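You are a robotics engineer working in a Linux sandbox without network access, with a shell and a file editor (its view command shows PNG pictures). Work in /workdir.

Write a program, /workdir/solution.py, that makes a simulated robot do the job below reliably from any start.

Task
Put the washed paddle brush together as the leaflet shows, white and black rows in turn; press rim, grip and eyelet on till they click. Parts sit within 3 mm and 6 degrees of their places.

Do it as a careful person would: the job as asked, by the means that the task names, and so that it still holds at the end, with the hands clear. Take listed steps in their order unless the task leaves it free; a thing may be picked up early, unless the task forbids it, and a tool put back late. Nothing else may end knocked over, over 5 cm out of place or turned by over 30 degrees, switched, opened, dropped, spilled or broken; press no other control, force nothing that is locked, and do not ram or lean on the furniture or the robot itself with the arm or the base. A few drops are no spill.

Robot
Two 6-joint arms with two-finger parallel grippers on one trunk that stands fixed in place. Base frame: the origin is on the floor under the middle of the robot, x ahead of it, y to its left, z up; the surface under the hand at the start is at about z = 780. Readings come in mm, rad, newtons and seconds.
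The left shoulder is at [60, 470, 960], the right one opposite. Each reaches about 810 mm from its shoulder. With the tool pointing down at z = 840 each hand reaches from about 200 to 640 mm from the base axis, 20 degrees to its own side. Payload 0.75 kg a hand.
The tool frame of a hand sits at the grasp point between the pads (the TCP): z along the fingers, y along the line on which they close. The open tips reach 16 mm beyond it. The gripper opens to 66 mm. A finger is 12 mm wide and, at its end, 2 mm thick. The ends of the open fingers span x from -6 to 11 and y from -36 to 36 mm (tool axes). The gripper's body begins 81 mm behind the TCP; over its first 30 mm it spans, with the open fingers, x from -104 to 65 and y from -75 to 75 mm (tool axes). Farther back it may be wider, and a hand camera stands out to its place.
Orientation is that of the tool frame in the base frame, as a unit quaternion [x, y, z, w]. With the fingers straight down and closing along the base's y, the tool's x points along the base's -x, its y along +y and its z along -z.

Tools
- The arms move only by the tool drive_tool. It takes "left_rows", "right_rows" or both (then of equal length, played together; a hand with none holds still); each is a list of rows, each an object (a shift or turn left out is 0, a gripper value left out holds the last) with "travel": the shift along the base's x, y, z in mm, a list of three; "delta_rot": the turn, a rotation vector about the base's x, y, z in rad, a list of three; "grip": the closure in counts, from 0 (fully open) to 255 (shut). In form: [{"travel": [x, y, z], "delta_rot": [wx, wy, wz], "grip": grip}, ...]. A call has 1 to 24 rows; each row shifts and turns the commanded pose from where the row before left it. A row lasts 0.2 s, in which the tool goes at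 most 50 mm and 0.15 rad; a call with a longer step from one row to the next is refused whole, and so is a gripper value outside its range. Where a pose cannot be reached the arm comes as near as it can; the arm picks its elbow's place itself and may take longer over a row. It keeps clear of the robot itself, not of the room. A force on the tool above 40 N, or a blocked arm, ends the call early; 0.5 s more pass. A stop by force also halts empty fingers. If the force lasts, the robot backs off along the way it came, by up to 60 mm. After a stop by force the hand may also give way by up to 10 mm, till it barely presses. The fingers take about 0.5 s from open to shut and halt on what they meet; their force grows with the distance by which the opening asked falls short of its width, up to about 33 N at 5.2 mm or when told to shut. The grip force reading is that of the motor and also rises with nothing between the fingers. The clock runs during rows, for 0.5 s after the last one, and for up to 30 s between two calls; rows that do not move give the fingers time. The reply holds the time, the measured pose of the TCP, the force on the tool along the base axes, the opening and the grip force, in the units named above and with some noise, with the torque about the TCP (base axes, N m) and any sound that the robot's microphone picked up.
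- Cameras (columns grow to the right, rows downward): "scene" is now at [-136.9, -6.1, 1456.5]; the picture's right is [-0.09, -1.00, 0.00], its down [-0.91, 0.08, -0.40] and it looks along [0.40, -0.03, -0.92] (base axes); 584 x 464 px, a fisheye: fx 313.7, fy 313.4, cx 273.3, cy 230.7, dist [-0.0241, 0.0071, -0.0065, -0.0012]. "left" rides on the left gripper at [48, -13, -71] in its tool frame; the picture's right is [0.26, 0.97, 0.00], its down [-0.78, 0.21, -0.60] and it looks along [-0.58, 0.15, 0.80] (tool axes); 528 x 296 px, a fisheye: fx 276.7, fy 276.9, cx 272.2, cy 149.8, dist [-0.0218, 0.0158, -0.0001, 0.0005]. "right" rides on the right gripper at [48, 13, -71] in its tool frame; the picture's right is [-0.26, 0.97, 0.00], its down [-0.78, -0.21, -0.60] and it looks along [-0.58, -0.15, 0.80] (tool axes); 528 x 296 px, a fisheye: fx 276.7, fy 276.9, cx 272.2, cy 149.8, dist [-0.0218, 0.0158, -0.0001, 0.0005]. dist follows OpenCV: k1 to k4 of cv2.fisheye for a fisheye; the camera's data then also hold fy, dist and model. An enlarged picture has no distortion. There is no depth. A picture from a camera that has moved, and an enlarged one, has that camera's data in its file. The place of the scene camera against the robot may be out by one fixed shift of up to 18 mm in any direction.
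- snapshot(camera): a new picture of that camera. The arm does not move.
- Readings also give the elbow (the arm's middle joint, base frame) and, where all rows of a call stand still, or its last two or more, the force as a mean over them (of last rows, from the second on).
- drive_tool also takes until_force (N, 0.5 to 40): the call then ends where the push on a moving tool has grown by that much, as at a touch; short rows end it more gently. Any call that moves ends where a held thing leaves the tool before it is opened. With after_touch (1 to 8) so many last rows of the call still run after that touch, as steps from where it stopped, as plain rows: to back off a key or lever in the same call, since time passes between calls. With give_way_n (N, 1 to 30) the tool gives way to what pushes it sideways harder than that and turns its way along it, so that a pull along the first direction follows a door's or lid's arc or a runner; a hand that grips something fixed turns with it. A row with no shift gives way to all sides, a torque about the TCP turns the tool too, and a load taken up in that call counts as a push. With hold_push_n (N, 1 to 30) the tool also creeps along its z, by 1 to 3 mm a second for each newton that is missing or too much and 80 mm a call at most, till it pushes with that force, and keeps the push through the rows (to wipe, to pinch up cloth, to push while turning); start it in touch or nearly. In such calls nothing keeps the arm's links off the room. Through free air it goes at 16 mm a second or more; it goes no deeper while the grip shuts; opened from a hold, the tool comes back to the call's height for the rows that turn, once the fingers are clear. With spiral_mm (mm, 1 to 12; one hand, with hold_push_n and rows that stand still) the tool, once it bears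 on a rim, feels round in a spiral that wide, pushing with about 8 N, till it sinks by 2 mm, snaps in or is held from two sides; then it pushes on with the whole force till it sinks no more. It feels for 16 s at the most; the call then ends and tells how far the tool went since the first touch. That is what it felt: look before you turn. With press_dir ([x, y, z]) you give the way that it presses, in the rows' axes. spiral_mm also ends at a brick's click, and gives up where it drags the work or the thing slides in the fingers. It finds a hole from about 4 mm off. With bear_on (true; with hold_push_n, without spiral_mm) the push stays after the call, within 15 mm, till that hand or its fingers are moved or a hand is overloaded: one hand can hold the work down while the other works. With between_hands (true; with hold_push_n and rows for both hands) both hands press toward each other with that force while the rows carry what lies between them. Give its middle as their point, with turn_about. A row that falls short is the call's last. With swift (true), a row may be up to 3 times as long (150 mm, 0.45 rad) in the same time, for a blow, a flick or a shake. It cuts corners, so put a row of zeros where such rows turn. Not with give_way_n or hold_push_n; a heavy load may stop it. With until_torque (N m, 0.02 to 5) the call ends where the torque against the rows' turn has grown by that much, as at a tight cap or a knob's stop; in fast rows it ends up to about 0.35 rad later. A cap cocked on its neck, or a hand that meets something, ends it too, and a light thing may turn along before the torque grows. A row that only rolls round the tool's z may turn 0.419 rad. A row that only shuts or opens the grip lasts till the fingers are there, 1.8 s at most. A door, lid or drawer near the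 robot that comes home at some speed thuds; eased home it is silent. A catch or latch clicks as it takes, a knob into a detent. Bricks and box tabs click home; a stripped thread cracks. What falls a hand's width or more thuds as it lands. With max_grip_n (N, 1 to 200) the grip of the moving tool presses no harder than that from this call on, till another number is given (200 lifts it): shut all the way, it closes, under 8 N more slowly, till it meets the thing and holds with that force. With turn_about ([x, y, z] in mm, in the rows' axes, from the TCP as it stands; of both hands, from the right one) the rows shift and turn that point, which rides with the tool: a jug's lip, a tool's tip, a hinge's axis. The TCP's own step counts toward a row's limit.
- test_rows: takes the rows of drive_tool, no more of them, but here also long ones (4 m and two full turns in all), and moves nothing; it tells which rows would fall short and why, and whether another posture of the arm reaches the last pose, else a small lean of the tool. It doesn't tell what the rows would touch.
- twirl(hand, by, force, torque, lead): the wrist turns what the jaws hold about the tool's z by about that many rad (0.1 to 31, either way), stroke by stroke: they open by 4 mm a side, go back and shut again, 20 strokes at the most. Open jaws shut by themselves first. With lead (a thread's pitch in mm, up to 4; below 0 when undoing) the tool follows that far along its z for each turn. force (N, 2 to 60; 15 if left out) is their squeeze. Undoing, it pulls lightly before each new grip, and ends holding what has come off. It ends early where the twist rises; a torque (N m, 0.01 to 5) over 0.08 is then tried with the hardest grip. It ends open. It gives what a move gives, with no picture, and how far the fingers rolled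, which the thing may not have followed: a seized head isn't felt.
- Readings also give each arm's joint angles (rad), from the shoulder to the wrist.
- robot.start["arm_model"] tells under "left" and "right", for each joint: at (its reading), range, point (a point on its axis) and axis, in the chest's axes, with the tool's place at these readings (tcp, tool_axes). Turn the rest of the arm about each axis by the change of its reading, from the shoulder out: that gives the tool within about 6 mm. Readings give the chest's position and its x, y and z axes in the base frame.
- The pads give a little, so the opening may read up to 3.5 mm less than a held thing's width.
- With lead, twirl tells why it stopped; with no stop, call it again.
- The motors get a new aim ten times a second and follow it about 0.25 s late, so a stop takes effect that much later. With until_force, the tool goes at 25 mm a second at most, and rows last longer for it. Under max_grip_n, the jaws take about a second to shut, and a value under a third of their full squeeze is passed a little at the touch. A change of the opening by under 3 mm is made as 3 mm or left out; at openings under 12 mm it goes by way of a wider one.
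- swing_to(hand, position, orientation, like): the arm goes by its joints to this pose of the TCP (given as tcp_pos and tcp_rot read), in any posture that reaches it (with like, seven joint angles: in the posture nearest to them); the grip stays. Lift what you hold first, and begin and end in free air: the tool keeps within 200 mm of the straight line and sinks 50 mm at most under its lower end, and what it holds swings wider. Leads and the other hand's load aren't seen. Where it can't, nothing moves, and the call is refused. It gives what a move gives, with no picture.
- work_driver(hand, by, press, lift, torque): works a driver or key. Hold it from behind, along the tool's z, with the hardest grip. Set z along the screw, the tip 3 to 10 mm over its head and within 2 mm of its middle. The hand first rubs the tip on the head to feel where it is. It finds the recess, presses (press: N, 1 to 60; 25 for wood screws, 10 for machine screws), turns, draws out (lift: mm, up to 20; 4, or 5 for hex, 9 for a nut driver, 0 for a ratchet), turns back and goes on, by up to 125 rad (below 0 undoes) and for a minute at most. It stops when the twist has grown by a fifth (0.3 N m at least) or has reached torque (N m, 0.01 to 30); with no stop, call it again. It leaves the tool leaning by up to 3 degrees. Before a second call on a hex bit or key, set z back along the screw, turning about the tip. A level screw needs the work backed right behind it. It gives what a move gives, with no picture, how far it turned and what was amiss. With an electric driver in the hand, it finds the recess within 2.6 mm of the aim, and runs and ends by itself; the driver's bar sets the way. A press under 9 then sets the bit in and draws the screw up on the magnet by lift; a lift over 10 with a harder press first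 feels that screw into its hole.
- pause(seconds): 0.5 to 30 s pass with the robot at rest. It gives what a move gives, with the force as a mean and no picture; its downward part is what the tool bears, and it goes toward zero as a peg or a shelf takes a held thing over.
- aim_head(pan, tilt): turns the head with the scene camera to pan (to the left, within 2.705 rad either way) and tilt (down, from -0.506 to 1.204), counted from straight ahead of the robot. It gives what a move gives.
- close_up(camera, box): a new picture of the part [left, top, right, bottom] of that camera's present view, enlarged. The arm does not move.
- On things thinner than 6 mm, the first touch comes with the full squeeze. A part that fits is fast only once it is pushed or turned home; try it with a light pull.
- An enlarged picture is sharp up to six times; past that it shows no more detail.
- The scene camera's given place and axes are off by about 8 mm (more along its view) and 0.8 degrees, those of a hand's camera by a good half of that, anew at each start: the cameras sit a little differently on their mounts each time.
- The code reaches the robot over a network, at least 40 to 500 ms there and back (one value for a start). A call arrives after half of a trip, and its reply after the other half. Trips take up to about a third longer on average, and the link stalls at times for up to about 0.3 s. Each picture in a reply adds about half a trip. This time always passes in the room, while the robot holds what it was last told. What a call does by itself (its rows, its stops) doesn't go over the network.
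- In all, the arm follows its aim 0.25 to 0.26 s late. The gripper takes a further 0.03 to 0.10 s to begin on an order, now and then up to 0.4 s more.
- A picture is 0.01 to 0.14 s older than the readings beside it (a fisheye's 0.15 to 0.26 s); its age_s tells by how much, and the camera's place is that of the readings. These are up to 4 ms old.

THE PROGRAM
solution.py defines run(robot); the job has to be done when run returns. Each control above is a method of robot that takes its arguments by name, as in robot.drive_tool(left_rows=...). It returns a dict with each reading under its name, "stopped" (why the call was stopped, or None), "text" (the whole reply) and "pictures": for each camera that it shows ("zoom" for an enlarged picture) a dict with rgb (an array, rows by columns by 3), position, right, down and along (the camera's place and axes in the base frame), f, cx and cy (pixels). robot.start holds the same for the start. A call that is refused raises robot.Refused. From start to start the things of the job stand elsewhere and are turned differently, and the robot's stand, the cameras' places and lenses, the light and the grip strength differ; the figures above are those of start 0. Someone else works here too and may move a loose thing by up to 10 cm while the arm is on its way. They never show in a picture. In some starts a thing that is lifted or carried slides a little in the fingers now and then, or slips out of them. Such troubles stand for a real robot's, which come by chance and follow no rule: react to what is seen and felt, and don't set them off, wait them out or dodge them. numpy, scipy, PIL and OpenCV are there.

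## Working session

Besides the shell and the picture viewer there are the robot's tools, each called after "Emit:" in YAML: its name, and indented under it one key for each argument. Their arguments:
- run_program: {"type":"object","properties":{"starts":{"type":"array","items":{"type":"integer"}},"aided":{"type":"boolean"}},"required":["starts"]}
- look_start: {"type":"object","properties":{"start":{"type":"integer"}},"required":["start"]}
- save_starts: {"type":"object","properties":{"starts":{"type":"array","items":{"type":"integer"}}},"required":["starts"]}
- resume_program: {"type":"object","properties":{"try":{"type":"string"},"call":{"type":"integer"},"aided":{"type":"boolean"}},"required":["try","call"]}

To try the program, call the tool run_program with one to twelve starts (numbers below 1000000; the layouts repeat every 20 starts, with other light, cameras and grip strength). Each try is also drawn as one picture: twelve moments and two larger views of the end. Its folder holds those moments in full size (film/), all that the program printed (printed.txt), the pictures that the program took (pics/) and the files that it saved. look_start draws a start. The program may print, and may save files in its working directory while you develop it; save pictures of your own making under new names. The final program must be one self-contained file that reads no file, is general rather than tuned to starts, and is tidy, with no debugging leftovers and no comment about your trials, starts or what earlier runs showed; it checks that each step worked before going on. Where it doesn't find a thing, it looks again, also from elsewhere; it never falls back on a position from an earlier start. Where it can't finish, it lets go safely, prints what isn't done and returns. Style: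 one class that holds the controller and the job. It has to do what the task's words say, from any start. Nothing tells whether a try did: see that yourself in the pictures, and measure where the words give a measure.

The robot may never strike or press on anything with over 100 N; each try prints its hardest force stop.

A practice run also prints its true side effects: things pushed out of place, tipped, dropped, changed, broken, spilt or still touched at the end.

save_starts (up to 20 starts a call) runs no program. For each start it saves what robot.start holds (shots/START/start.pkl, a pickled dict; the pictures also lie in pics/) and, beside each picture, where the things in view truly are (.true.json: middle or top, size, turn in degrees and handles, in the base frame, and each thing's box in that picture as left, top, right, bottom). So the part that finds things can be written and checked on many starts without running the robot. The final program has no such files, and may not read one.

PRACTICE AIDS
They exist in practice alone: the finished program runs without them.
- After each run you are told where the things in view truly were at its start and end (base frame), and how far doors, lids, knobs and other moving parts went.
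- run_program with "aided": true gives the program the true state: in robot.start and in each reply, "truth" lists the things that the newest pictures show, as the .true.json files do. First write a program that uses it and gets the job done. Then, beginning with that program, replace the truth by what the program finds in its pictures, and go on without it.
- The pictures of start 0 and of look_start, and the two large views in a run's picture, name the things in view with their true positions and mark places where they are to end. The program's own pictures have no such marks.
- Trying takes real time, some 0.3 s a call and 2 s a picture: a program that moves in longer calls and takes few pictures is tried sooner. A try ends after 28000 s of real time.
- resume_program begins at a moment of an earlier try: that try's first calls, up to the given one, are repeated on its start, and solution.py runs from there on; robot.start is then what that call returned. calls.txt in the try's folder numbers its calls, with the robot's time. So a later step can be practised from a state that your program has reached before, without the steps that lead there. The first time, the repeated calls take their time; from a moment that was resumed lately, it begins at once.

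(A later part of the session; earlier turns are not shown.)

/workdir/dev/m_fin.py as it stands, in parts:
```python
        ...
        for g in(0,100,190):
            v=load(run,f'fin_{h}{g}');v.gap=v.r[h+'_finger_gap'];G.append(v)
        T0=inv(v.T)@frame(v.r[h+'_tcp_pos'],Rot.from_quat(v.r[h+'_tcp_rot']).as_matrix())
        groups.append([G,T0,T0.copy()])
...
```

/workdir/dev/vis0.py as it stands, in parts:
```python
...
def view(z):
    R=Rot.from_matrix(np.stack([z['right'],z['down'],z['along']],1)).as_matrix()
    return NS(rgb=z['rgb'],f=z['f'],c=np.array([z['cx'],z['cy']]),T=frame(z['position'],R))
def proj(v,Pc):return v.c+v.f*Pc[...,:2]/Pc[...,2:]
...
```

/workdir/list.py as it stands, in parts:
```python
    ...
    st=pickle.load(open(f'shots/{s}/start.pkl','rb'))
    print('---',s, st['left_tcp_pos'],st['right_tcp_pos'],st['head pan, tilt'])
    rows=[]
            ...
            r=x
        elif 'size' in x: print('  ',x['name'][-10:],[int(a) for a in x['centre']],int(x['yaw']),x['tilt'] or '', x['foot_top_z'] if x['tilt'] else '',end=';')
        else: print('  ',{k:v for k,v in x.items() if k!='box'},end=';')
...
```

View /workdir/v/a.png

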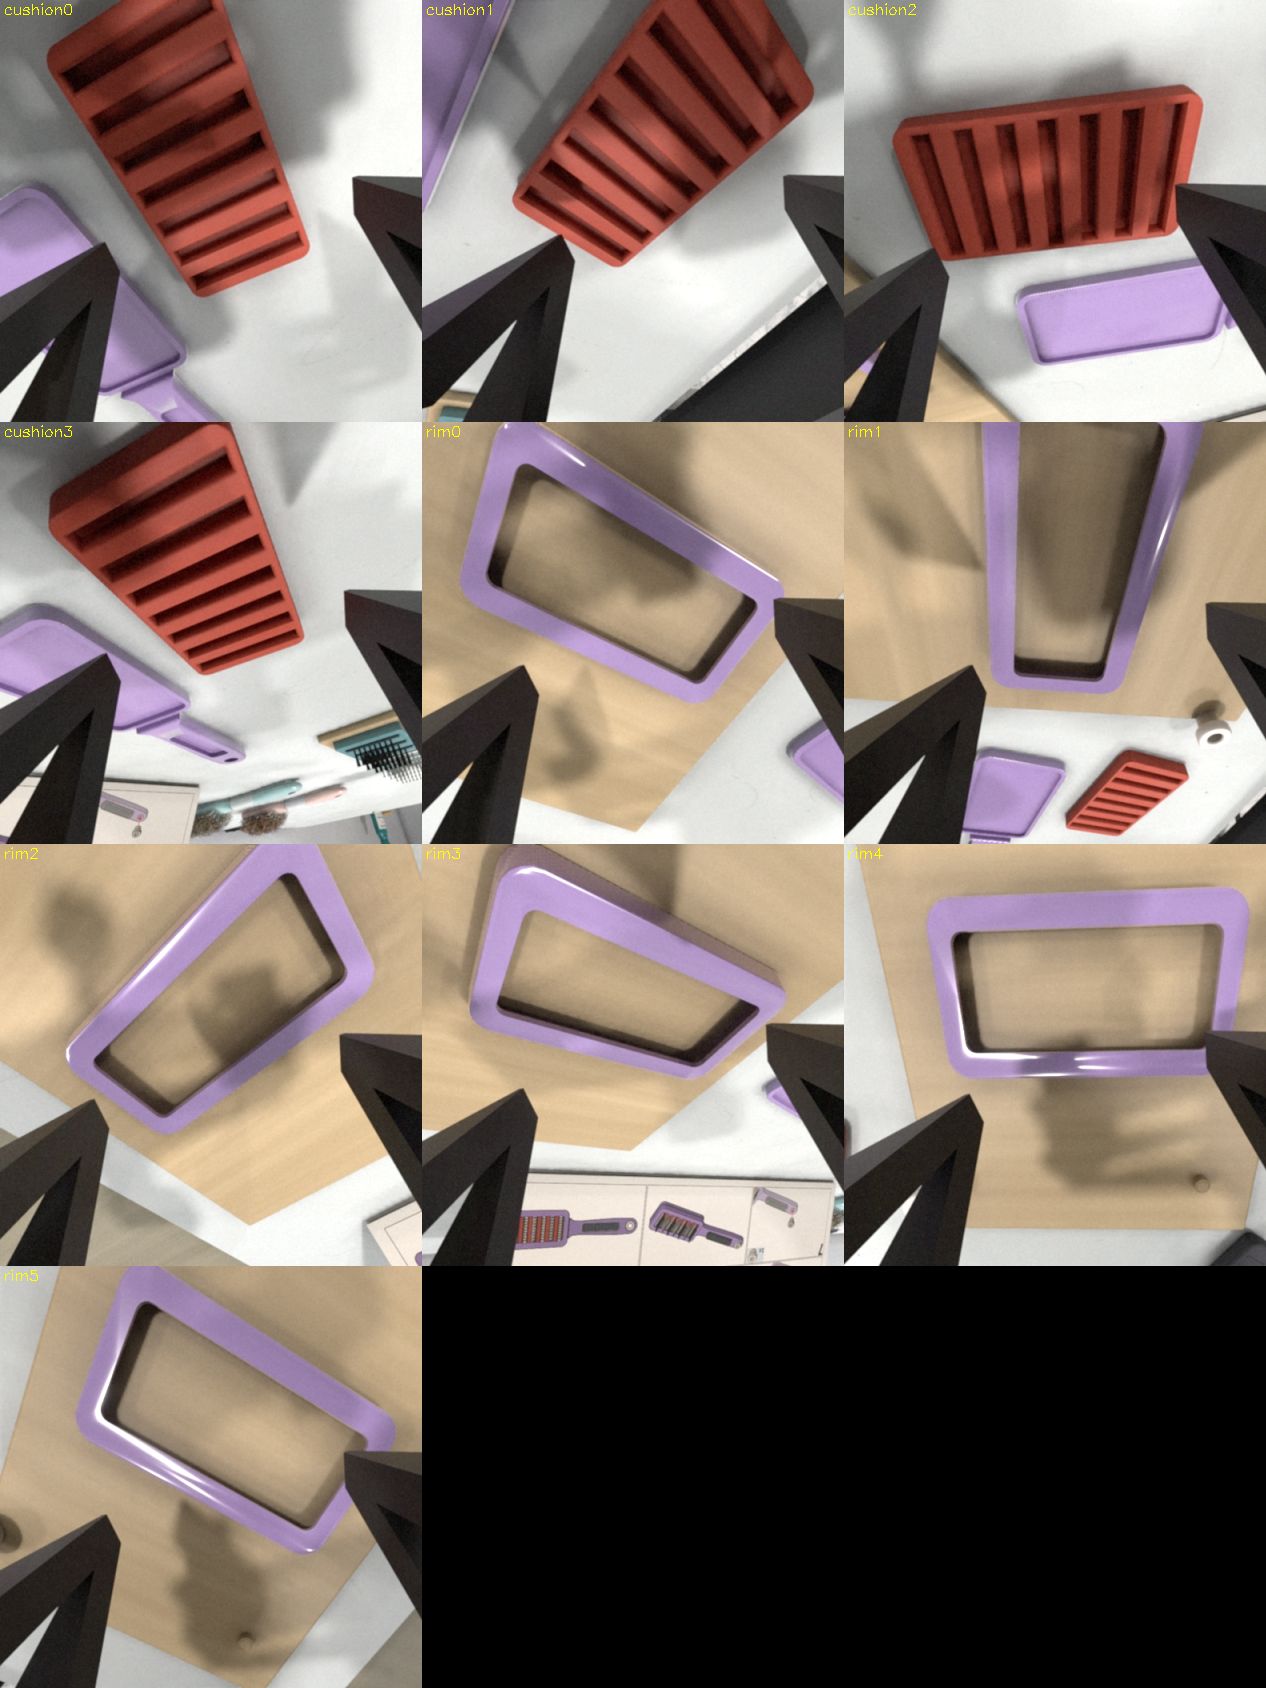

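```bash
cd /workdir; mkdir -p src; cat > src/a_geom.py <<'EOF'
from types import SimpleNamespace

import cv2
import numpy as np
from scipy.spatial.transform import Rotation

inv = np.linalg.inv
norm = np.linalg.norm


# ---------------------------------------------------------------- frames

def frame(x=0.0, y=0.0, z=0.0, yaw=0.0, pitch=0.0, roll=0.0):
    """A 4 x 4 pose from a place in mm and angles in degrees."""
    pose = np.eye(4)
    pose[:3, :3] = Rotation.from_euler("ZYX", [yaw, pitch, roll], degrees=True).as_matrix()
    pose[:3, 3] = x, y, z
    return pose


def compose(place, axes):
    pose = np.eye(4)
    pose[:3, :3], pose[:3, 3] = axes, place
    return pose


def apply(pose, points):
    return np.asarray(points, float) @ pose[:3, :3].T + pose[:3, 3]


def turn(vector):
    return Rotation.from_rotvec(vector).as_matrix()


def rotvec(axes):
    return Rotation.from_matrix(axes[:3, :3]).as_rotvec()


def nudge(pose, step):
    """The pose shifted and turned in its own axes."""
    return pose @ compose(step[:3], turn(step[3:]))


def offset(pose, other):
    """The step that nudges pose onto other."""
    between = inv(pose) @ other
    return np.r_[between[:3, 3], rotvec(between)]


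def yaw_of(pose):
    return np.degrees(np.arctan2(pose[1, 0], pose[0, 0]))


def tilt_of(pose):
    return np.degrees(np.arccos(np.clip(pose[2, 2], -1, 1)))


def wrap(angle, period=360.0):
    return (angle + period / 2) % period - period / 2


def unit(vectors):
    return vectors / np.maximum(norm(vectors, axis=-1, keepdims=True), 1e-9)


# ---------------------------------------------------------------- edges and solids
# An edge sample is a row of point and tangent. A solid is six planes, negative inside.

def line(start, end, step=2.5):
    start, end = np.array(start, float), np.array(end, float)
    count = max(2, round(norm(end - start) / step))
    along = (np.arange(count)[:, None] + 0.5) / count
    return np.hstack([start + along * (end - start), np.tile(unit(end - start), (count, 1))])


def arc(x, y, z, radius, start=0, end=360, count=24):
    angle = np.radians(start + (end - start) * (np.arange(count) + 0.5) / count)
    cos, sin = np.cos(angle), np.sin(angle)
    return np.stack([x + radius * cos, y + radius * sin, z + 0 * cos, -sin, cos, 0 * cos], 1)


def outline(x, z, a, b, radius=0.0, counts=(20, 12, 2)):
    """A rounded rectangle of half sizes a and b about (x, 0, z), counter-clockwise."""
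    parts = []
    for k, (sx, sy) in enumerate([(1, 1), (-1, 1), (-1, -1), (1, -1)]):
        if k % 2:
            ends = (x + sx * a, sy * (b - radius), z), (x + sx * a, -sy * (b - radius), z)
        else:
            ends = (x + sx * (a - radius), sy * b, z), (x - sx * (a - radius), sy * b, z)
        parts.append(line(*ends, norm(np.subtract(*ends)) / counts[k % 2]))
        if radius:
            parts.append(arc(x + sx * (a - radius), sy * (b - radius), z, radius, 90 * k, 90 * k + 90, counts[2]))
    return np.vstack(parts)


def box(x0, x1, y0, y1, z0, z1):
    return np.array([[-1, 0, 0, x0], [1, 0, 0, -x1], [0, -1, 0, y0],
                     [0, 1, 0, -y1], [0, 0, -1, z0], [0, 0, 1, -z1]], float)


def walls(x, a, b, inner_a, inner_b, z0, z1, corner=0.0):
    """Four solids round a rectangular hollow."""
    return [box(x - a + corner, x + a - corner, inner_b, b, z0, z1),
            box(x - a + corner, x + a - corner, -b, -inner_b, z0, z1),
            box(x + inner_a, x + a, -b + corner, b - corner, z0, z1),
            box(x - a, x - inner_a, -b + corner, b - corner, z0, z1)]


def grid(xs, ys, z):
    return np.array([(x, y, z) for x in xs for y in ys], float)


def moved(pose, solids, grow=0.0):
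    planes = np.asarray(solids) @ inv(pose)
    planes[..., 3] -= grow
    return planes


def hidden(points, eye, solids):
    """Which points have a solid between them and the eye."""
    if not len(solids):
        return np.zeros(len(points), bool)
    near = solids[..., :3] @ points.T + solids[..., 3:]
    far = (solids[..., :3] @ eye + solids[..., 3])[..., None]
    cut = near / np.where(near == far, 1e-9, near - far)
    enter = np.where((near > 0) & (far <= 0), cut, 0).max(1)
    leave = np.where((near <= 0) & (far > 0), cut, 1).min(1)
    return ((enter < leave) & ~((near > 0) & (far > 0)).any(1)).any(0)
EOF
cat > src/c_see.py <<'EOF'


# ---------------------------------------------------------------- pictures

def make_view(picture):
    """An enlarged picture with its camera's pose, its colour scores and its logarithm."""
    axes = np.stack([picture["right"], picture["down"], picture["along"]], 1)
    rgb = picture["rgb"].astype(np.float32)
    rgb *= 200 / max(np.percentile(rgb.max(2), 90), 20)
    return SimpleNamespace(
        rgb=picture["rgb"], f=picture["f"], centre=np.array([picture["cx"], picture["cy"]]),
        pose=compose(picture["position"], Rotation.from_matrix(axes).as_matrix()),
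        log=np.log(cv2.GaussianBlur(rgb, (0, 0), 0.9) + 25), size=np.array(rgb.shape[1::-1]))


def colour_score(log, colour):
    """From -1 to 1: how well the pixels match one of the parts' colours."""
    red, green, blue = np.moveaxis(log, -1, 0)
    if colour == "purple":
        score = np.minimum(blue - green - 0.14, 2 * (red - green - 0.02)) / 0.06
    elif colour == "red":
        score = (red - green - 0.33) / 0.12
    elif colour == "teal":
        score = (green - red - 0.2) / 0.08
    elif colour == "dark":
        score = np.minimum((4.6 - log.max(-1)) / 0.2, (0.2 - np.ptp(log, axis=-1)) / 0.06)
    return np.clip(score, -1, 1)


def pixels(view, points):
    """Where points given in the camera's axes fall in the picture."""
    return view.centre + view.f * points[..., :2] / np.maximum(points[..., 2:], 1)


def sample(image, where, border=cv2.BORDER_REPLICATE):
    return cv2.remap(image, where.astype(np.float32), None, cv2.INTER_LINEAR, borderMode=border)


def best_step(score, spread, rounds=8, count=400):
    """Cross-entropy search for the step with the highest score."""
    random = np.random.default_rng(0)
    mean, root = np.zeros(len(spread)), np.diag(spread)
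    for _ in range(rounds):
        steps = mean + random.standard_normal((count, len(spread))) @ root.T
        steps[0] = mean
        values = score(steps)
        best = steps[np.argsort(-values)[:count // 10]]
        mean = best.mean(0)
        root = np.linalg.cholesky(1.3 * np.cov(best.T) + 0.1 * root @ root.T)
    return best[0], values.max()


def fit_colour(view, shape, pose, spread, screens):
    """A rough pose in the camera's axes: the part's colour inside its outline, and not around it."""
    score = colour_score(view.log, shape.colour)[::2, ::2]
    rows, columns = np.mgrid[:score.shape[0]:3, :score.shape[1]:3]
    rays = np.c_[(2 * np.c_[columns.ravel(), rows.ravel()] - view.centre) / view.f, np.ones(rows.size)]
    covered = hidden(rays * pose[2, 3] * 1.2, np.zeros(3), screens).reshape(rows.shape)
    score[cv2.resize(covered.astype(np.uint8), score.shape[::-1]) > 0] = 0
    score = cv2.GaussianBlur(score, (0, 0), view.f / pose[2, 3] * 0.4)
    prior = pose
    for scale in (1.0, 0.3):
        around = shape.around[~hidden(shape.around, inv(pose)[:3, 3], moved(np.eye(4), shape.solids, 1.0))]
        points = np.vstack([shape.inside, around])
        weights = np.r_[np.full(len(shape.inside), 1 / len(shape.inside)), np.full(len(around), -1 / len(around))]
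        base = offset(prior, pose)

        def value(steps):
            local = points @ turn(steps[:, 3:]).transpose(0, 2, 1) + steps[:, None, :3]
            seen = sample(score, pixels(view, apply(pose, local)) / 2, cv2.BORDER_CONSTANT)
            return seen @ weights - 0.006 * (((steps + base) / spread) ** 2).sum(1)

        step, _ = best_step(value, spread * scale)
        pose = nudge(pose, step)
    return pose


def edge_profiles(view, shape, pose, screens, reach, stride):
    """For the edge samples in sight: edge strength across them, and their shift for a step of the pose."""
    points, tangents = shape.edges[:, :3], shape.edges[:, 3:]
    seen = apply(pose, points)
    where = pixels(view, seen)
    keep = ((where > 4) & (where < view.size - 5)).all(1) & ~hidden(seen, np.zeros(3), screens)
    keep &= ~hidden(points, inv(pose)[:3, 3], moved(np.eye(4), shape.solids, -0.1))
    index = np.flatnonzero(keep)
    if len(index) < 8:
        return None
    points, seen, where = points[keep], seen[keep], where[keep]
    along = unit(pixels(view, seen + 0.1 * tangents[keep] @ pose[:3, :3].T) - where)
    across = along[:, ::-1] * [1, -1]
    shifts = np.arange(-reach - 2, reach + 3) * stride
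    spots = where[:, None] + across[:, None] * shifts[:, None]
    levels = sum(sample(view.log, spots + k * along[:, None]) for k in (-3, -1.5, 0, 1.5, 3)) / 5
    strength = norm(levels[:, 4:] - levels[:, :-4] if stride <= 0.5 else levels[:, 3:-1] - levels[:, 1:-3], axis=2)
    slope = view.f / seen[:, 2:] * np.c_[across, -(across * seen[:, :2]).sum(1) / seen[:, 2]] @ pose[:3, :3]
    return SimpleNamespace(index=index, strength=strength, where=where, across=across,
                           jacobian=np.c_[slope, np.cross(points, slope)])


def nearest_edges(profile, stride, width):
    """For each sample the shift in pixels to the likeliest edge, and that edge's weight."""
    strength = profile.strength
    left, middle, right = strength[:, :-2], strength[:, 1:-1], strength[:, 2:]
    shifts = (np.arange(middle.shape[1]) - middle.shape[1] // 2) * stride
    weight = middle ** 2 / (middle ** 2 + 0.06 ** 2) * ((middle >= left) & (middle >= right))
    pick = np.argmax(weight * middle ** 0.3 * np.exp(-0.5 * (shifts / width) ** 2), 1)
    a, b, c, weight = (values[np.arange(len(pick)), pick] for values in (left, middle, right, weight))
    return shifts[pick] + np.clip(0.5 * (a - c) / np.minimum(a - 2 * b + c, -1e-6), -0.5, 0.5) * stride, weight


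def fit_edges(view, shape, pose, prior, spread, screens, doubt):
    """Lays the shape's edges on the picture's, from a pose that is right to within doubt (mm)."""
    per_mm = view.f / norm(pose[:3, 3])
    extent = np.abs(shape.edges[:, :3]).max()
    while doubt * per_mm > 2.0:
        stride = max(1.0, doubt * per_mm / 6)
        reach = int(3 * doubt * per_mm / stride) + 2
        profile = edge_profiles(view, shape, pose, screens, reach, stride)
        if profile is None:
            break
        table = profile.strength / (profile.strength + 0.12)
        table = cv2.GaussianBlur(table, (0, 1), doubt * per_mm / stride / 7) - table.mean(1, keepdims=True)
        base, rows = offset(prior, pose), np.arange(len(table))

        def value(steps):
            column = np.rint(steps @ profile.jacobian.T / stride + reach).astype(int).clip(0, 2 * reach)
            return table[rows, column].mean(1) - 0.002 * (((steps + base) / spread) ** 2).sum(1)

        step, _ = best_step(value, np.minimum(spread, doubt * np.r_[1, 1, 1.5, np.full(3, 1.5 / extent)]))
        pose = nudge(pose, step)
        doubt /= 2.5
    match = count = 0
    for width in (3.0, 2.5, 2.0, 1.5, 1.2, 1.0):
        profile = edge_profiles(view, shape, pose, screens, 14, 0.5)
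        if profile is None:
            break
        shift, weight = nearest_edges(profile, 0.5, width)
        base, step = offset(prior, pose), np.zeros(6)
        for _ in range(4):
            rest = shift - profile.jacobian @ step
            weighted = profile.jacobian.T * (0.4 * weight / (1 + (rest / (0.6 * width)) ** 2) ** 2)
            step = np.linalg.solve(weighted @ profile.jacobian + np.diag(spread ** -2.0),
                                   weighted @ shift - base / spread ** 2)
        pose = nudge(pose, step)
        match, count = np.mean(weight * np.exp(-0.5 * (rest / 1.2) ** 2)), len(rest)
    return SimpleNamespace(pose=pose, match=match, share=count / len(shape.edges))
EOF
cat > src/b_shapes.py <<'EOF'


def finger_shape(gap):
    """Both fingers in the tool's frame, from their tips up."""
    edges, solids = [], []
    for side in (1, -1):
        def corner(front, outer, up):
            return (5 + 0.178 * up if front else -4.9 - 0.37 * up,
                    side * (gap / 2 + (1.56 + 0.449 * up if outer else 0.098 * up - 0.14)), 16 - up)

        edges += [line(corner(*kind, 1), corner(*kind, 30), 1.6) for kind in ((1, 1), (1, 0), (0, 0))]
        edges += [line(corner(1, 0, 0), corner(1, 1, 0), 0.6), line(corner(1, 0, 0), corner(0, 0, 0), 1)]
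        planes = np.array([[1, 0, 0.178, -7.85], [-1, 0, 0.37, -10.82], [0, side, 0.449, -gap / 2 - 8.74],
                           [0, -side, -0.098, gap / 2 + 1.43], [0, 0, 1, -16], [0, 0, -1, -70]])
        solids.append(planes / norm(planes[:, :3], axis=1, keepdims=True))
    return SimpleNamespace(edges=np.vstack(edges), solids=np.array(solids))
EOF
cat > dev/lib.py <<'EOF'
import pickle,sys,glob,time
for f in sorted(glob.glob('/workdir/src/[a-d]_*.py')): exec(compile(open(f).read(),f,'exec'))
from scipy.optimize import least_squares
np.set_printoptions(suppress=True,linewidth=160,precision=2)
def load(run,name):
    z,r=pickle.load(open(f'/workdir/runs/{run}/{name}.pkl','rb'));v=make_view(z);v.r=r;v.name=name;v.run=run
    if 'left_tcp_pos' in r:
        v.hand=min(('left','right'),key=lambda h:norm(np.array(r[h+'_tcp_pos'])-z['position']))
        v.tool=compose(r[v.hand+'_tcp_pos'],Rotation.from_quat(r[v.hand+'_tcp_rot']).as_matrix());v.gap=r[v.hand+'_finger_gap']
    return v
_cal={}
def fingers(v):
    key=(v.run,v.hand)
    if key not in _cal:
        try:u=load(v.run,f'fin_{v.hand}0')
        except FileNotFoundError:u=None
        if u is None:_cal[key]=(inv(v.pose)@v.tool,5)
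        else:
            T=inv(u.pose)@u.tool
            f=fit_edges(u,finger_shape(u.gap),T,T,np.array([5,5,5,.01,.01,.01]),np.zeros((0,6,4)),5)
            print('cal',key,inv(f.pose)[:3,3],round(f.match,2));_cal[key]=(f.pose,1)
    T,g=_cal[key];return moved(T,finger_shape(v.gap).solids,g)
def bright(rgb):return np.clip(255*(rgb/np.percentile(rgb,99.5))**.8,0,255).astype('u1')
def draw(v,shape,T,screens,s=1,txt='',crop=False):
    p=edge_profiles(v,shape,T,screens,14,.5);im=bright(v.rgb);o=np.zeros(2)
    if crop and p is not None:
        lo,hi=p.where.min(0),p.where.max(0);w=int(min(528,(hi-lo).max()+30));o=np.clip(((lo+hi-w)/2).astype(int),0,528-w)
        im=im[o[1]:o[1]+w,o[0]:o[0]+w];s=s*528/w
    im=cv2.resize(im,None,fx=s,fy=s,interpolation=cv2.INTER_CUBIC if s>1 else cv2.INTER_AREA)
    if p is not None:
        sh,w=nearest_edges(p,.5,1.)
        for u,a,b in zip(p.where-o,sh,w):
            x,y=np.round((u+.5)*s-1).astype(int)
            if 0<=x<im.shape[1] and 0<=y<im.shape[0]:im[y:y+2,x:x+2]=(0,255,0) if abs(a)<1.2 and b>.3 else (0,128,255)
    cv2.putText(im,txt,(3,14),0,.5,(255,255,0),1)
    return im
def save(ims,cols,name='v/a.png'):
    h=max(i.shape[0] for i in ims);w=max(i.shape[1] for i in ims)
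    W=np.zeros((h*((len(ims)+cols-1)//cols),w*cols,3),'u1')
    for k,i in enumerate(ims):W[h*(k//cols):h*(k//cols)+i.shape[0],w*(k%cols):w*(k%cols)+i.shape[1]]=i
    cv2.imwrite('/workdir/'+name,W[...,::-1])
def bundle(views,model,par,free,widths):
    par=dict(par)
    for wd in widths:
        sh=model(par);obs=[]
        for v in views:
            p=edge_profiles(v,sh,v.T,v.scr,int(6*wd)+4,.5);s,w=nearest_edges(p,.5,wd);obs.append((p,s,w))
        D=[]
        for k in free:
            q=dict(par);q[k]+=1e-3;D.append((model(q).edges-sh.edges)[:,:3]/1e-3)
        D=np.array(D);n=len(free);J=[];r=[];W=[]
        for k,(p,s,w) in enumerate(obs):
            j=np.zeros((len(s),n+6*len(views)));j[:,:n]=(D[:,p.index]*p.jacobian[:,:3]).sum(2).T;j[:,n+6*k:][:,:6]=p.jacobian
            J.append(j);r.append(s);W.append(w)
        J=np.vstack(J);r=np.concatenate(r);W=np.concatenate(W);x=np.zeros(J.shape[1])
        L=np.diag(np.r_[np.full(n,1.),np.tile([.01,.01,.01,100,100,100],len(views))])
        for it in range(8):
            w=W/(1+((r-J@x)/(.6*wd))**2)**2;x=np.linalg.solve((J.T*w)@J+L,(J.T*w)@r)
        for k,d in zip(free,x):par[k]+=d
        for k,v in enumerate(views):v.T=nudge(v.T,x[n+6*k:][:6])
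    print('res',np.median(np.abs(r-J@x)).round(2),{k:round(float(par[k]),2) for k in free})
    return par
def truth(run):
    t=pickle.load(open(f'/workdir/runs/{run}/truth.pkl','rb'));return t
def rectify(v,Tco,z,x0,x1,y0,y1,s):
    X,Y=np.meshgrid(np.arange(x0,x1,1/s),np.arange(y1,y0,-1/s))
    im=sample(bright(v.rgb),pixels(v,apply(Tco,np.stack([X,Y,X*0+z],-1))))
    for x in range(int(np.ceil(x0/5))*5,int(x1),5):
        u=int(round((x-x0)*s));cv2.line(im,(u,0),(u,12 if x%10 else 24),(255,255,0),1)
        if x%10==0:cv2.putText(im,str(x),(u+2,24),0,0.4,(255,255,0),1)
    for y in range(int(np.ceil(y0/5))*5,int(y1),5):
        u=int(round((y1-y)*s));cv2.line(im,(0,u),(12 if y%10 else 24,u),(255,255,0),1)
        if y%10==0:cv2.putText(im,str(y),(12,u-2),0,0.4,(255,255,0),1)
    return im
import json
def true_pose(start,name):
    for c in['scene','left','right']:
        for x in json.load(open(f'/workdir/shots/{start}/pics/000_{c}.true.json'))['things']:
            if name in x['name']:return frame(x['centre'][0],x['centre'][1],x['foot_top_z'][0],x['yaw'])
def gather(names,thing,local,shape,spread=np.array([12,12,7,.04,.04,.07]),doubt=2):
    V=[]
    for run,ns in names.items():
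        for n in ns.split():
            v=load(run,n);v.scr=fingers(v);T0=inv(v.pose)@true_pose(int(run.split('start')[1]),thing)@local;t=time.time()
            T=fit_colour(v,shape,T0,spread,v.scr);f=fit_edges(v,shape,T,T0,spread,v.scr,doubt);v.T=f.pose;v.T0=T0;v.Tc=T;v.match=f.match
            o=offset(T0,v.T);print(run[-2:],n,o[:3].round(1),np.degrees(o[3:]).round(1),'colour off',offset(v.T,T)[:3].round(1),round(f.match,2),round(f.share,2),round(time.time()-t,2));V.append(v)
    return V
EOF
cat > dev/m_cush.py <<'EOF'
from lib import *
def model(p):
    E=[outline(0,p['h'],p['a'],p['b'],p['r'],(30,14,2)),outline(0,0,p['a'],p['b'],p['r'],(16,8,1+1))]
    S=[box(-p['a']+2,p['a']-2,p['l'],p['b'],0,p['h']),box(-p['a']+2,p['a']-2,-p['b'],-p['l'],0,p['h']),box(-p['a'],p['a'],-22,22,0,p['f'])]
    for k in range(7):
        x=(k-3)*p['p'];E+=[outline(x,p['h'],p['w'],p['l'],0,(2,10,0)),outline(x,p['f'],p['w'],p['l'],0,(2,5,0))]
        S.append(box(x+p['w'],min(x+p['p']-p['w'],p['a']),-p['l'],p['l'],0,p['h']))
    S.append(box(-p['a'],-3*p['p']-p['w'],-p['l'],p['l'],0,p['h']))
    return SimpleNamespace(edges=np.vstack(E),solids=np.array(S),colour='red',inside=np.vstack([outline(0,10,46,23.5,3)[:,:3],grid(range(-36,37,12),(-12,0,12),10)]),around=np.vstack([outline(0,z,50.5,28,5)[:,:3] for z in(0,10)]))
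par=dict(h=10,a=48,b=25.5,r=5,p=13,w=3,l=23,f=5)
V=gather({'007_start3':'cushion0 cushion1 cushion2 cushion3','007_start16':'cushion3 cushion4 cushion5','004_start0':'cush0 cush1'},'cushion',frame(),model(par),np.array([12,12,7,.08,.08,.07]))
par=bundle(V,model,par,[k for k in par if k!='a'],[6,5,4,3,2,2,1.5,1.5,1])
save([draw(v,model(par),v.T,v.scr,.9,v.name,True) for v in V],3)
EOF
rm -f v/a.png; python3 dev/m_cush.py
```

```text
cal ('007_start3', 'right') [ 41.05   8.98 -74.78] 0.92
t3 cushion0 [-7.4 -2.  -3.6] [-0.6  2.  -1.2] colour off [0.7 0.1 0.2] 0.67 0.74 0.21
t3 cushion1 [-10.1  -4.7  -4.6] [-0.5  1.6 -1. ] colour off [ 1.   0.2 -1. ] 0.68 0.72 0.16
t3 cushion2 [-1.3 -4.7 -4. ] [-0.   1.4 -1.2] colour off [-0.1  0.3 -1. ] 0.71 0.77 0.15
t3 cushion3 [-3.6  0.7 -7.8] [ 0.5  1.6 -0.5] colour off [-1.9 -0.1 -0.8] 0.76 0.75 0.15
cal ('007_start16', 'left') [ 44.98 -10.07 -66.18] 0.91
16 cushion3 [  5.1 -10.4  15.3] [-7.9 -2.4  3.1] colour off [-3.7  0.1 -2. ] 0.76 0.67 0.13
16 cushion4 [ 8.4 -3.  12. ] [-5.8 -2.1  3.4] colour off [-1.6  0.4 -4.2] 0.68 0.66 0.12
16 cushion5 [ 5.7 -4.5 12.3] [-5.5 -2.1  3.2] colour off [ 0.1  0.6 -0.9] 0.65 0.68 0.1
t0 cush0 [-16.5   1.6  18.9] [ 0.9 -2.4  2.3] colour off [ 1.6 -1.8 -1.9] 0.73 0.53 0.1
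t0 cush1 [  7.9 -12.    1.9] [-2.6 -1.5 -2.2] colour off [  0.1  -0.4 -12.5] 0.46 0.22 0.08
res 0.39 {'h': 9.25, 'b': 25.45, 'r': 5.49, 'p': 12.91, 'w': 2.73, 'l': 22.77, 'f': 3.71}
```

View /workdir/v/a.png

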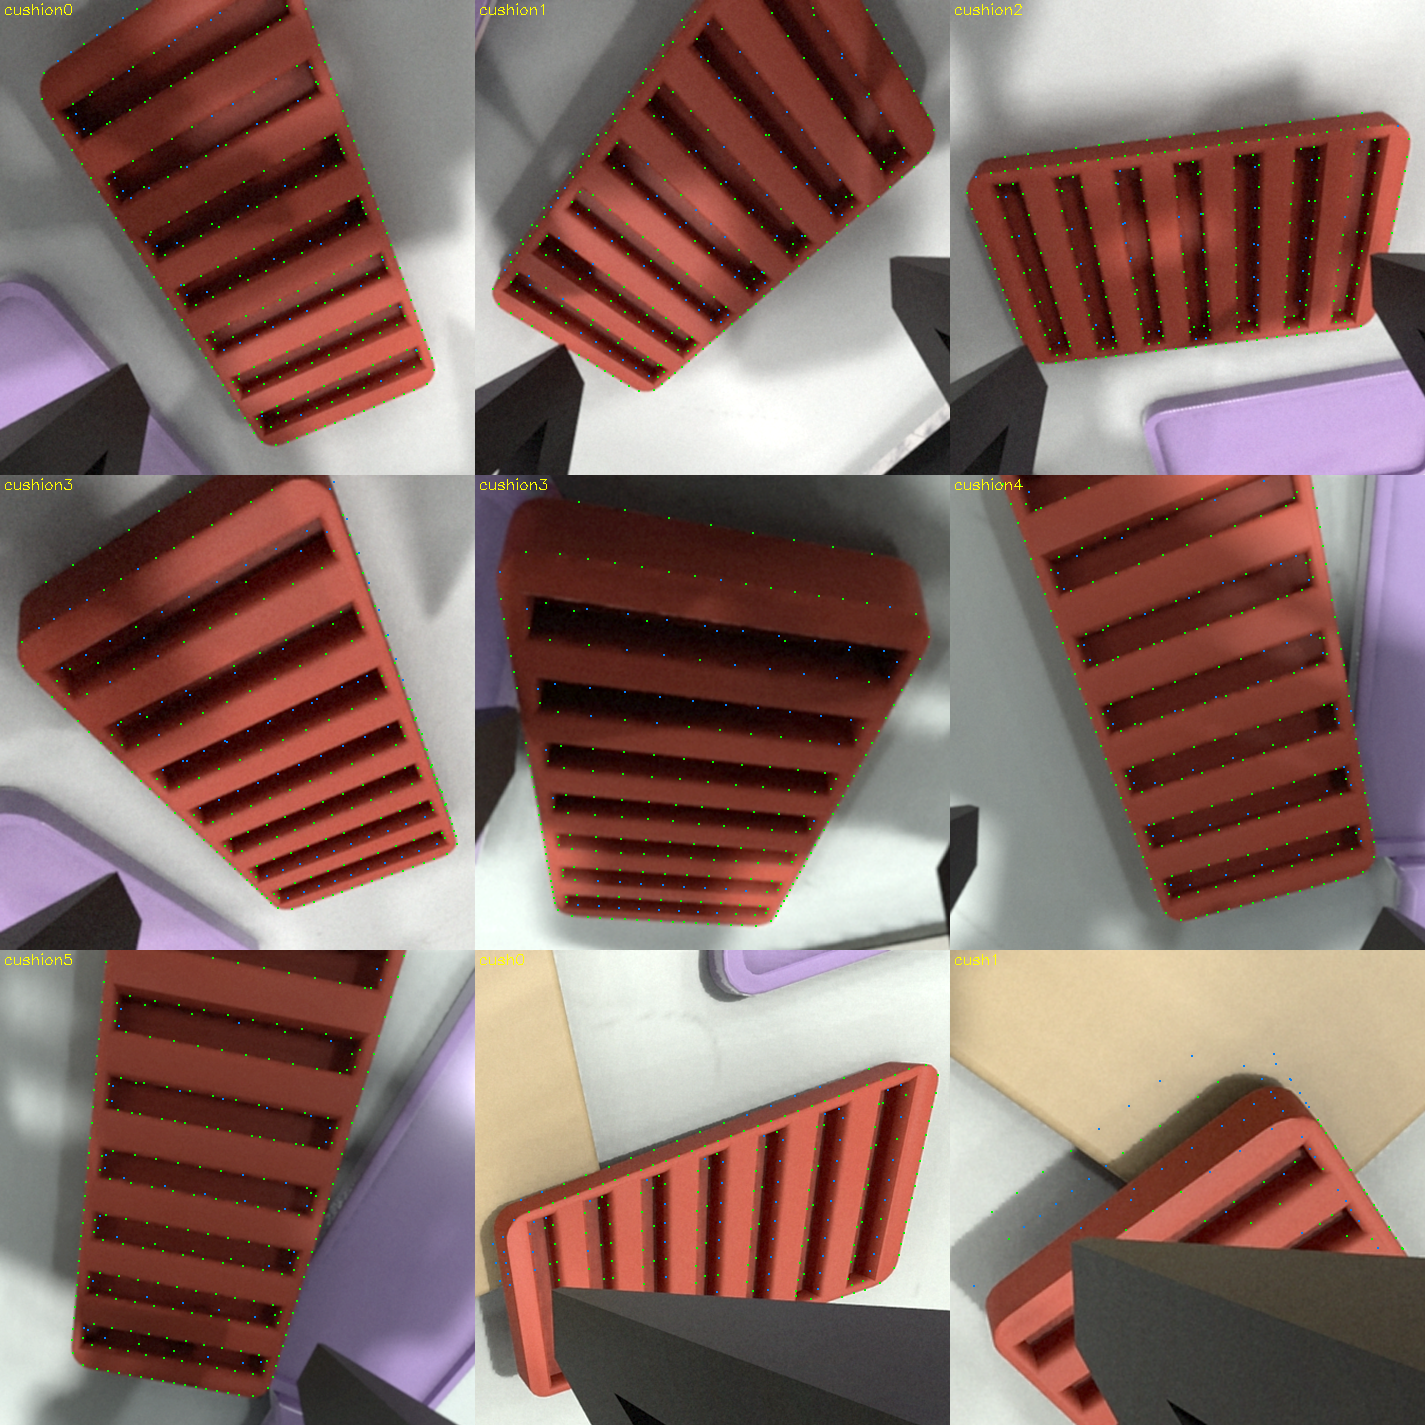

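```bash
cd /workdir; python3 - <<'EOF'
import re
s=open('src/c_see.py').read()
s=s.replace('''        log=np.log(cv2.GaussianBlur(rgb, (0, 0), 0.9) + 25), size=np.array(rgb.shape[1::-1]))''','''        smooth=cv2.GaussianBlur(rgb, (0, 0), 0.8) + 25, size=np.array(rgb.shape[1::-1]))''')
s=s.replace('def colour_score(log, colour):','def colour_score(smooth, colour):').replace('''    red, green, blue = np.moveaxis(log, -1, 0)''','''    log = np.log(smooth)
    red, green, blue = np.moveaxis(log, -1, 0)''')
s=s.replace('colour_score(view.log, shape.colour)[::2, ::2]','colour_score(view.smooth[::2, ::2], shape.colour)')
s=s.replace('sample(view.log,','sample(view.smooth,')
s=s.replace('''    strength = norm(levels[:, 4:] - levels[:, :-4] if stride <= 0.5 else levels[:, 3:-1] - levels[:, 1:-3], axis=2)
''','''    change = levels[:, 4:] - levels[:, :-4] if stride <= 0.5 else levels[:, 3:-1] - levels[:, 1:-3]
    strength = norm(change / levels.mean(1, keepdims=True), axis=2)
''')
open('src/c_see.py','w').write(s)
s=open('dev/m_cush.py').read()
s=s.replace("cush0 cush1","cush0").replace("outline(0,p['h'],p['a'],p['b'],p['r'],(30,14,2))","outline(0,p['h']-p['dz'],p['a']-p['dx'],p['b']-p['dx'],p['r'],(30,14,2))").replace("par=dict(h=10,","par=dict(dz=0.01,dx=0.01,h=10,")
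s=s.replace("save([draw(v,model(par),v.T,v.scr,.9,v.name,True) for v in V],3)","save([draw(v,model(par),v.T,v.scr,1.4,v.name,True) for v in (V[1],V[3],V[4],V[7])],2)")
open('dev/m_cush.py','w').write(s)
EOF
rm -f v/a.png; python3 dev/m_cush.py
```

```text
cal ('007_start3', 'right') [ 41.03   8.82 -75.31] 0.92
t3 cushion0 [-7.4 -1.9 -3.3] [-0.7  2.  -1.1] colour off [ 0.8  0.1 -0. ] 0.66 0.74 0.21
t3 cushion1 [-10.1  -4.6  -4.5] [-0.4  1.7 -0.9] colour off [ 1.   0.2 -1.2] 0.65 0.72 0.15
t3 cushion2 [-1.3 -4.7 -3.9] [-0.3  1.4 -1.3] colour off [-0.1  0.4 -1. ] 0.72 0.76 0.15
t3 cushion3 [-3.9  0.9 -7.3] [-0.1  2.1 -0.8] colour off [-1.4 -0.5 -1.4] 0.73 0.75 0.15
cal ('007_start16', 'left') [ 44.93 -10.27 -66.68] 0.91
16 cushion3 [  4.7 -10.5  15.5] [-8.1 -2.2  2.9] colour off [-3.5  0.1 -2.1] 0.77 0.67 0.14
16 cushion4 [ 8.3 -3.  12.2] [-6.2 -2.   3.5] colour off [-1.5  0.5 -4.2] 0.71 0.66 0.14
16 cushion5 [ 5.7 -4.5 12.4] [-6.4 -2.   3.2] colour off [ 0.1  0.6 -0.9] 0.67 0.68 0.14
t0 cush0 [-16.9   1.8  18.1] [ 0.4 -1.7  2.6] colour off [ 1.9 -1.9 -1.6] 0.61 0.54 0.12
res 0.34 {'dz': -0.15, 'dx': -0.26, 'h': 10.11, 'b': 25.38, 'r': 5.46, 'p': 13.16, 'w': 3.22, 'l': 23.25, 'f': 2.85}
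```

View /workdir/v/a.png

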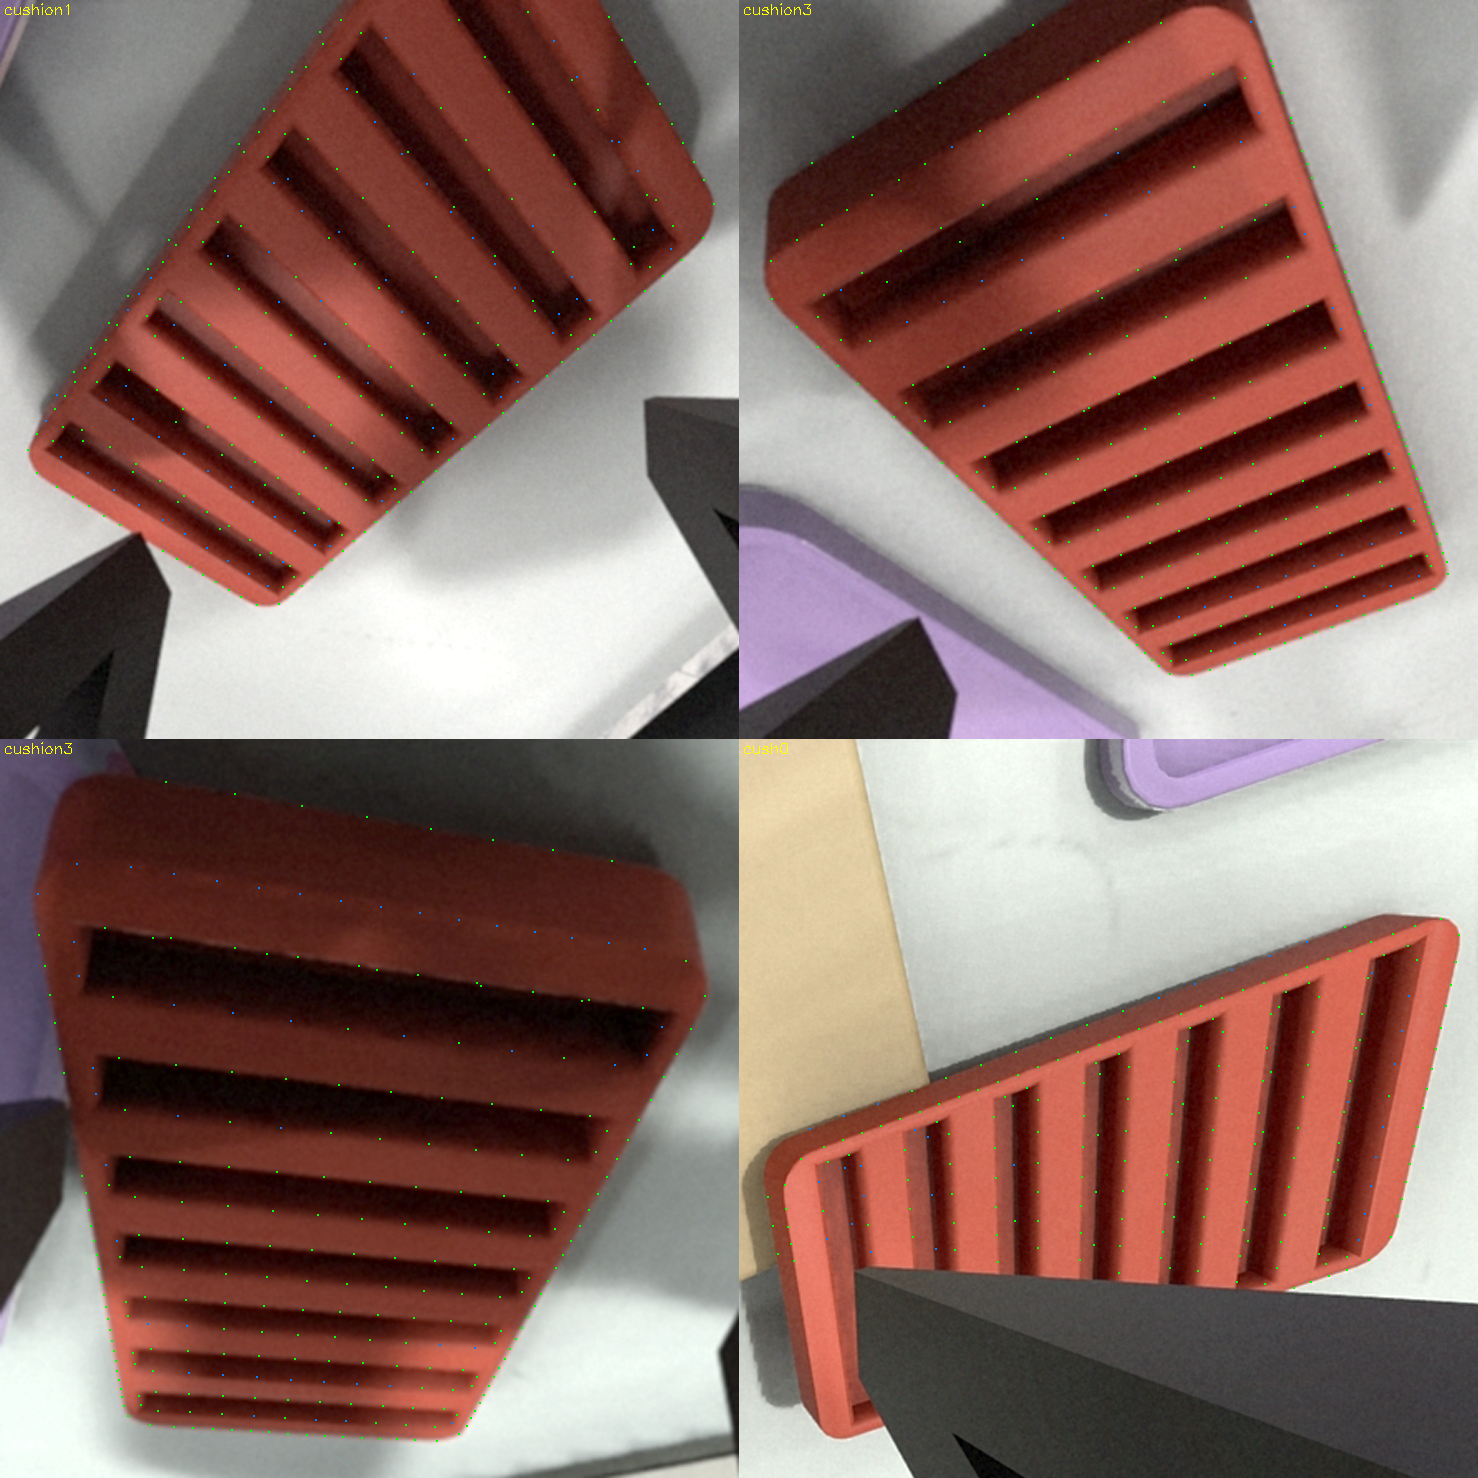

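```bash
cd /workdir; cat > dev/m_cush.py <<'EOF'
from lib import *
def model(p):
    E=[outline(0,p['h'],p['a'],p['b'],p['r'],(30,14,2)),outline(0,0,p['a0'],p['b0'],p['r'],(16,8,1+1))]
    S=[box(-p['a']+2,p['a']-2,p['l'],p['b']-.2,0,p['h']-.3),box(-p['a']+2,p['a']-2,-p['b']+.2,-p['l'],0,p['h']-.3),box(-p['a'],p['a'],-22,22,0,p['f'])]
    for k in range(7):
        x=(k-3)*p['p'];E+=[outline(x,p['h']+p['dz'],p['w'],p['l'],0,(2,10,0)),outline(x,p['f'],p['w0'],p['l0'],0,(2,5,0))]
        S.append(box(x+p['w'],min(x+p['p']-p['w'],p['a']-.3),-p['l'],p['l'],0,p['h']-.3))
    S.append(box(-p['a']+.3,-3*p['p']-p['w'],-p['l'],p['l'],0,p['h']-.3))
    E=np.vstack(E);E[:,2]-=(E[:,2]>7)*p['d']*(E[:,0]/48)**2
    return SimpleNamespace(edges=E,solids=np.array(S),colour='red',inside=np.vstack([outline(0,10,46,23.5,3)[:,:3],grid(range(-36,37,12),(-12,0,12),10)]),around=np.vstack([outline(0,z,50.5,28,5)[:,:3] for z in(0,10)]))
par=dict(d=0,dz=0,h=10,a=47.8,b=25.3,a0=47.8,b0=25.3,r=5,p=13,w=3.1,l=23,f=3,w0=3.1,l0=23)
V=gather({'007_start3':'cushion0 cushion1 cushion2 cushion3','007_start16':'cushion3 cushion4 cushion5','004_start0':'cush0'},'cushion',frame(),model(par),np.array([12,12,7,.08,.08,.07]))
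par=bundle(V,model,par,[k for k in par if k!='p'],[4,3,2,2,1.5,1.5,1,1])
sh=model(par)
for v in V:
    p=edge_profiles(v,sh,v.T,v.scr,14,.5);s,w=nearest_edges(p,.5,2.5);E=sh.edges[p.index];eye=inv(v.T)[:3,3]
    slot=(E[:,2]>7)&(abs(E[:,1])<21)&(abs(E[:,0])<44);side=np.sign(wrap(E[:,0],13));far=side*(E[:,0]-eye[0])>0
    print(v.name,[ (round(float(np.median((s/p.jacobian[:,0]*side)[m])),2),round(float(np.median(w[m])),2)) for m in(slot&far,slot&~far)])
v=V[7];a=rectify(v,v.T,10,10,55,-28,28,12);v=V[2];b=rectify(v,v.T,10,-25,25,-28,28,12)
save([a,b],2)
EOF
rm -f v/a.png; python3 dev/m_cush.py | tail -9
```

```text
res 0.33 {'d': -0.11, 'dz': -0.13, 'h': 10.17, 'a': 47.69, 'b': 25.31, 'a0': 47.36, 'b0': 25.06, 'r': 5.36, 'w': 3.22, 'l': 22.95, 'f': 3.28, 'w0': 2.9, 'l0': 23.82}
cushion0 [(0.06, 0.98), (0.04, 0.97)]
cushion1 [(0.25, 0.99), (0.01, 0.98)]
cushion2 [(-0.0, 0.97), (-0.1, 0.98)]
cushion3 [(0.12, 0.99), (-0.01, 1.0)]
cushion3 [(0.02, 0.99), (0.06, 0.98)]
cushion4 [(-0.61, 0.97), (-0.11, 0.98)]
cushion5 [(-0.39, 0.97), (-0.08, 0.97)]
cush0 [(0.09, 0.98), (0.08, 0.97)]
```

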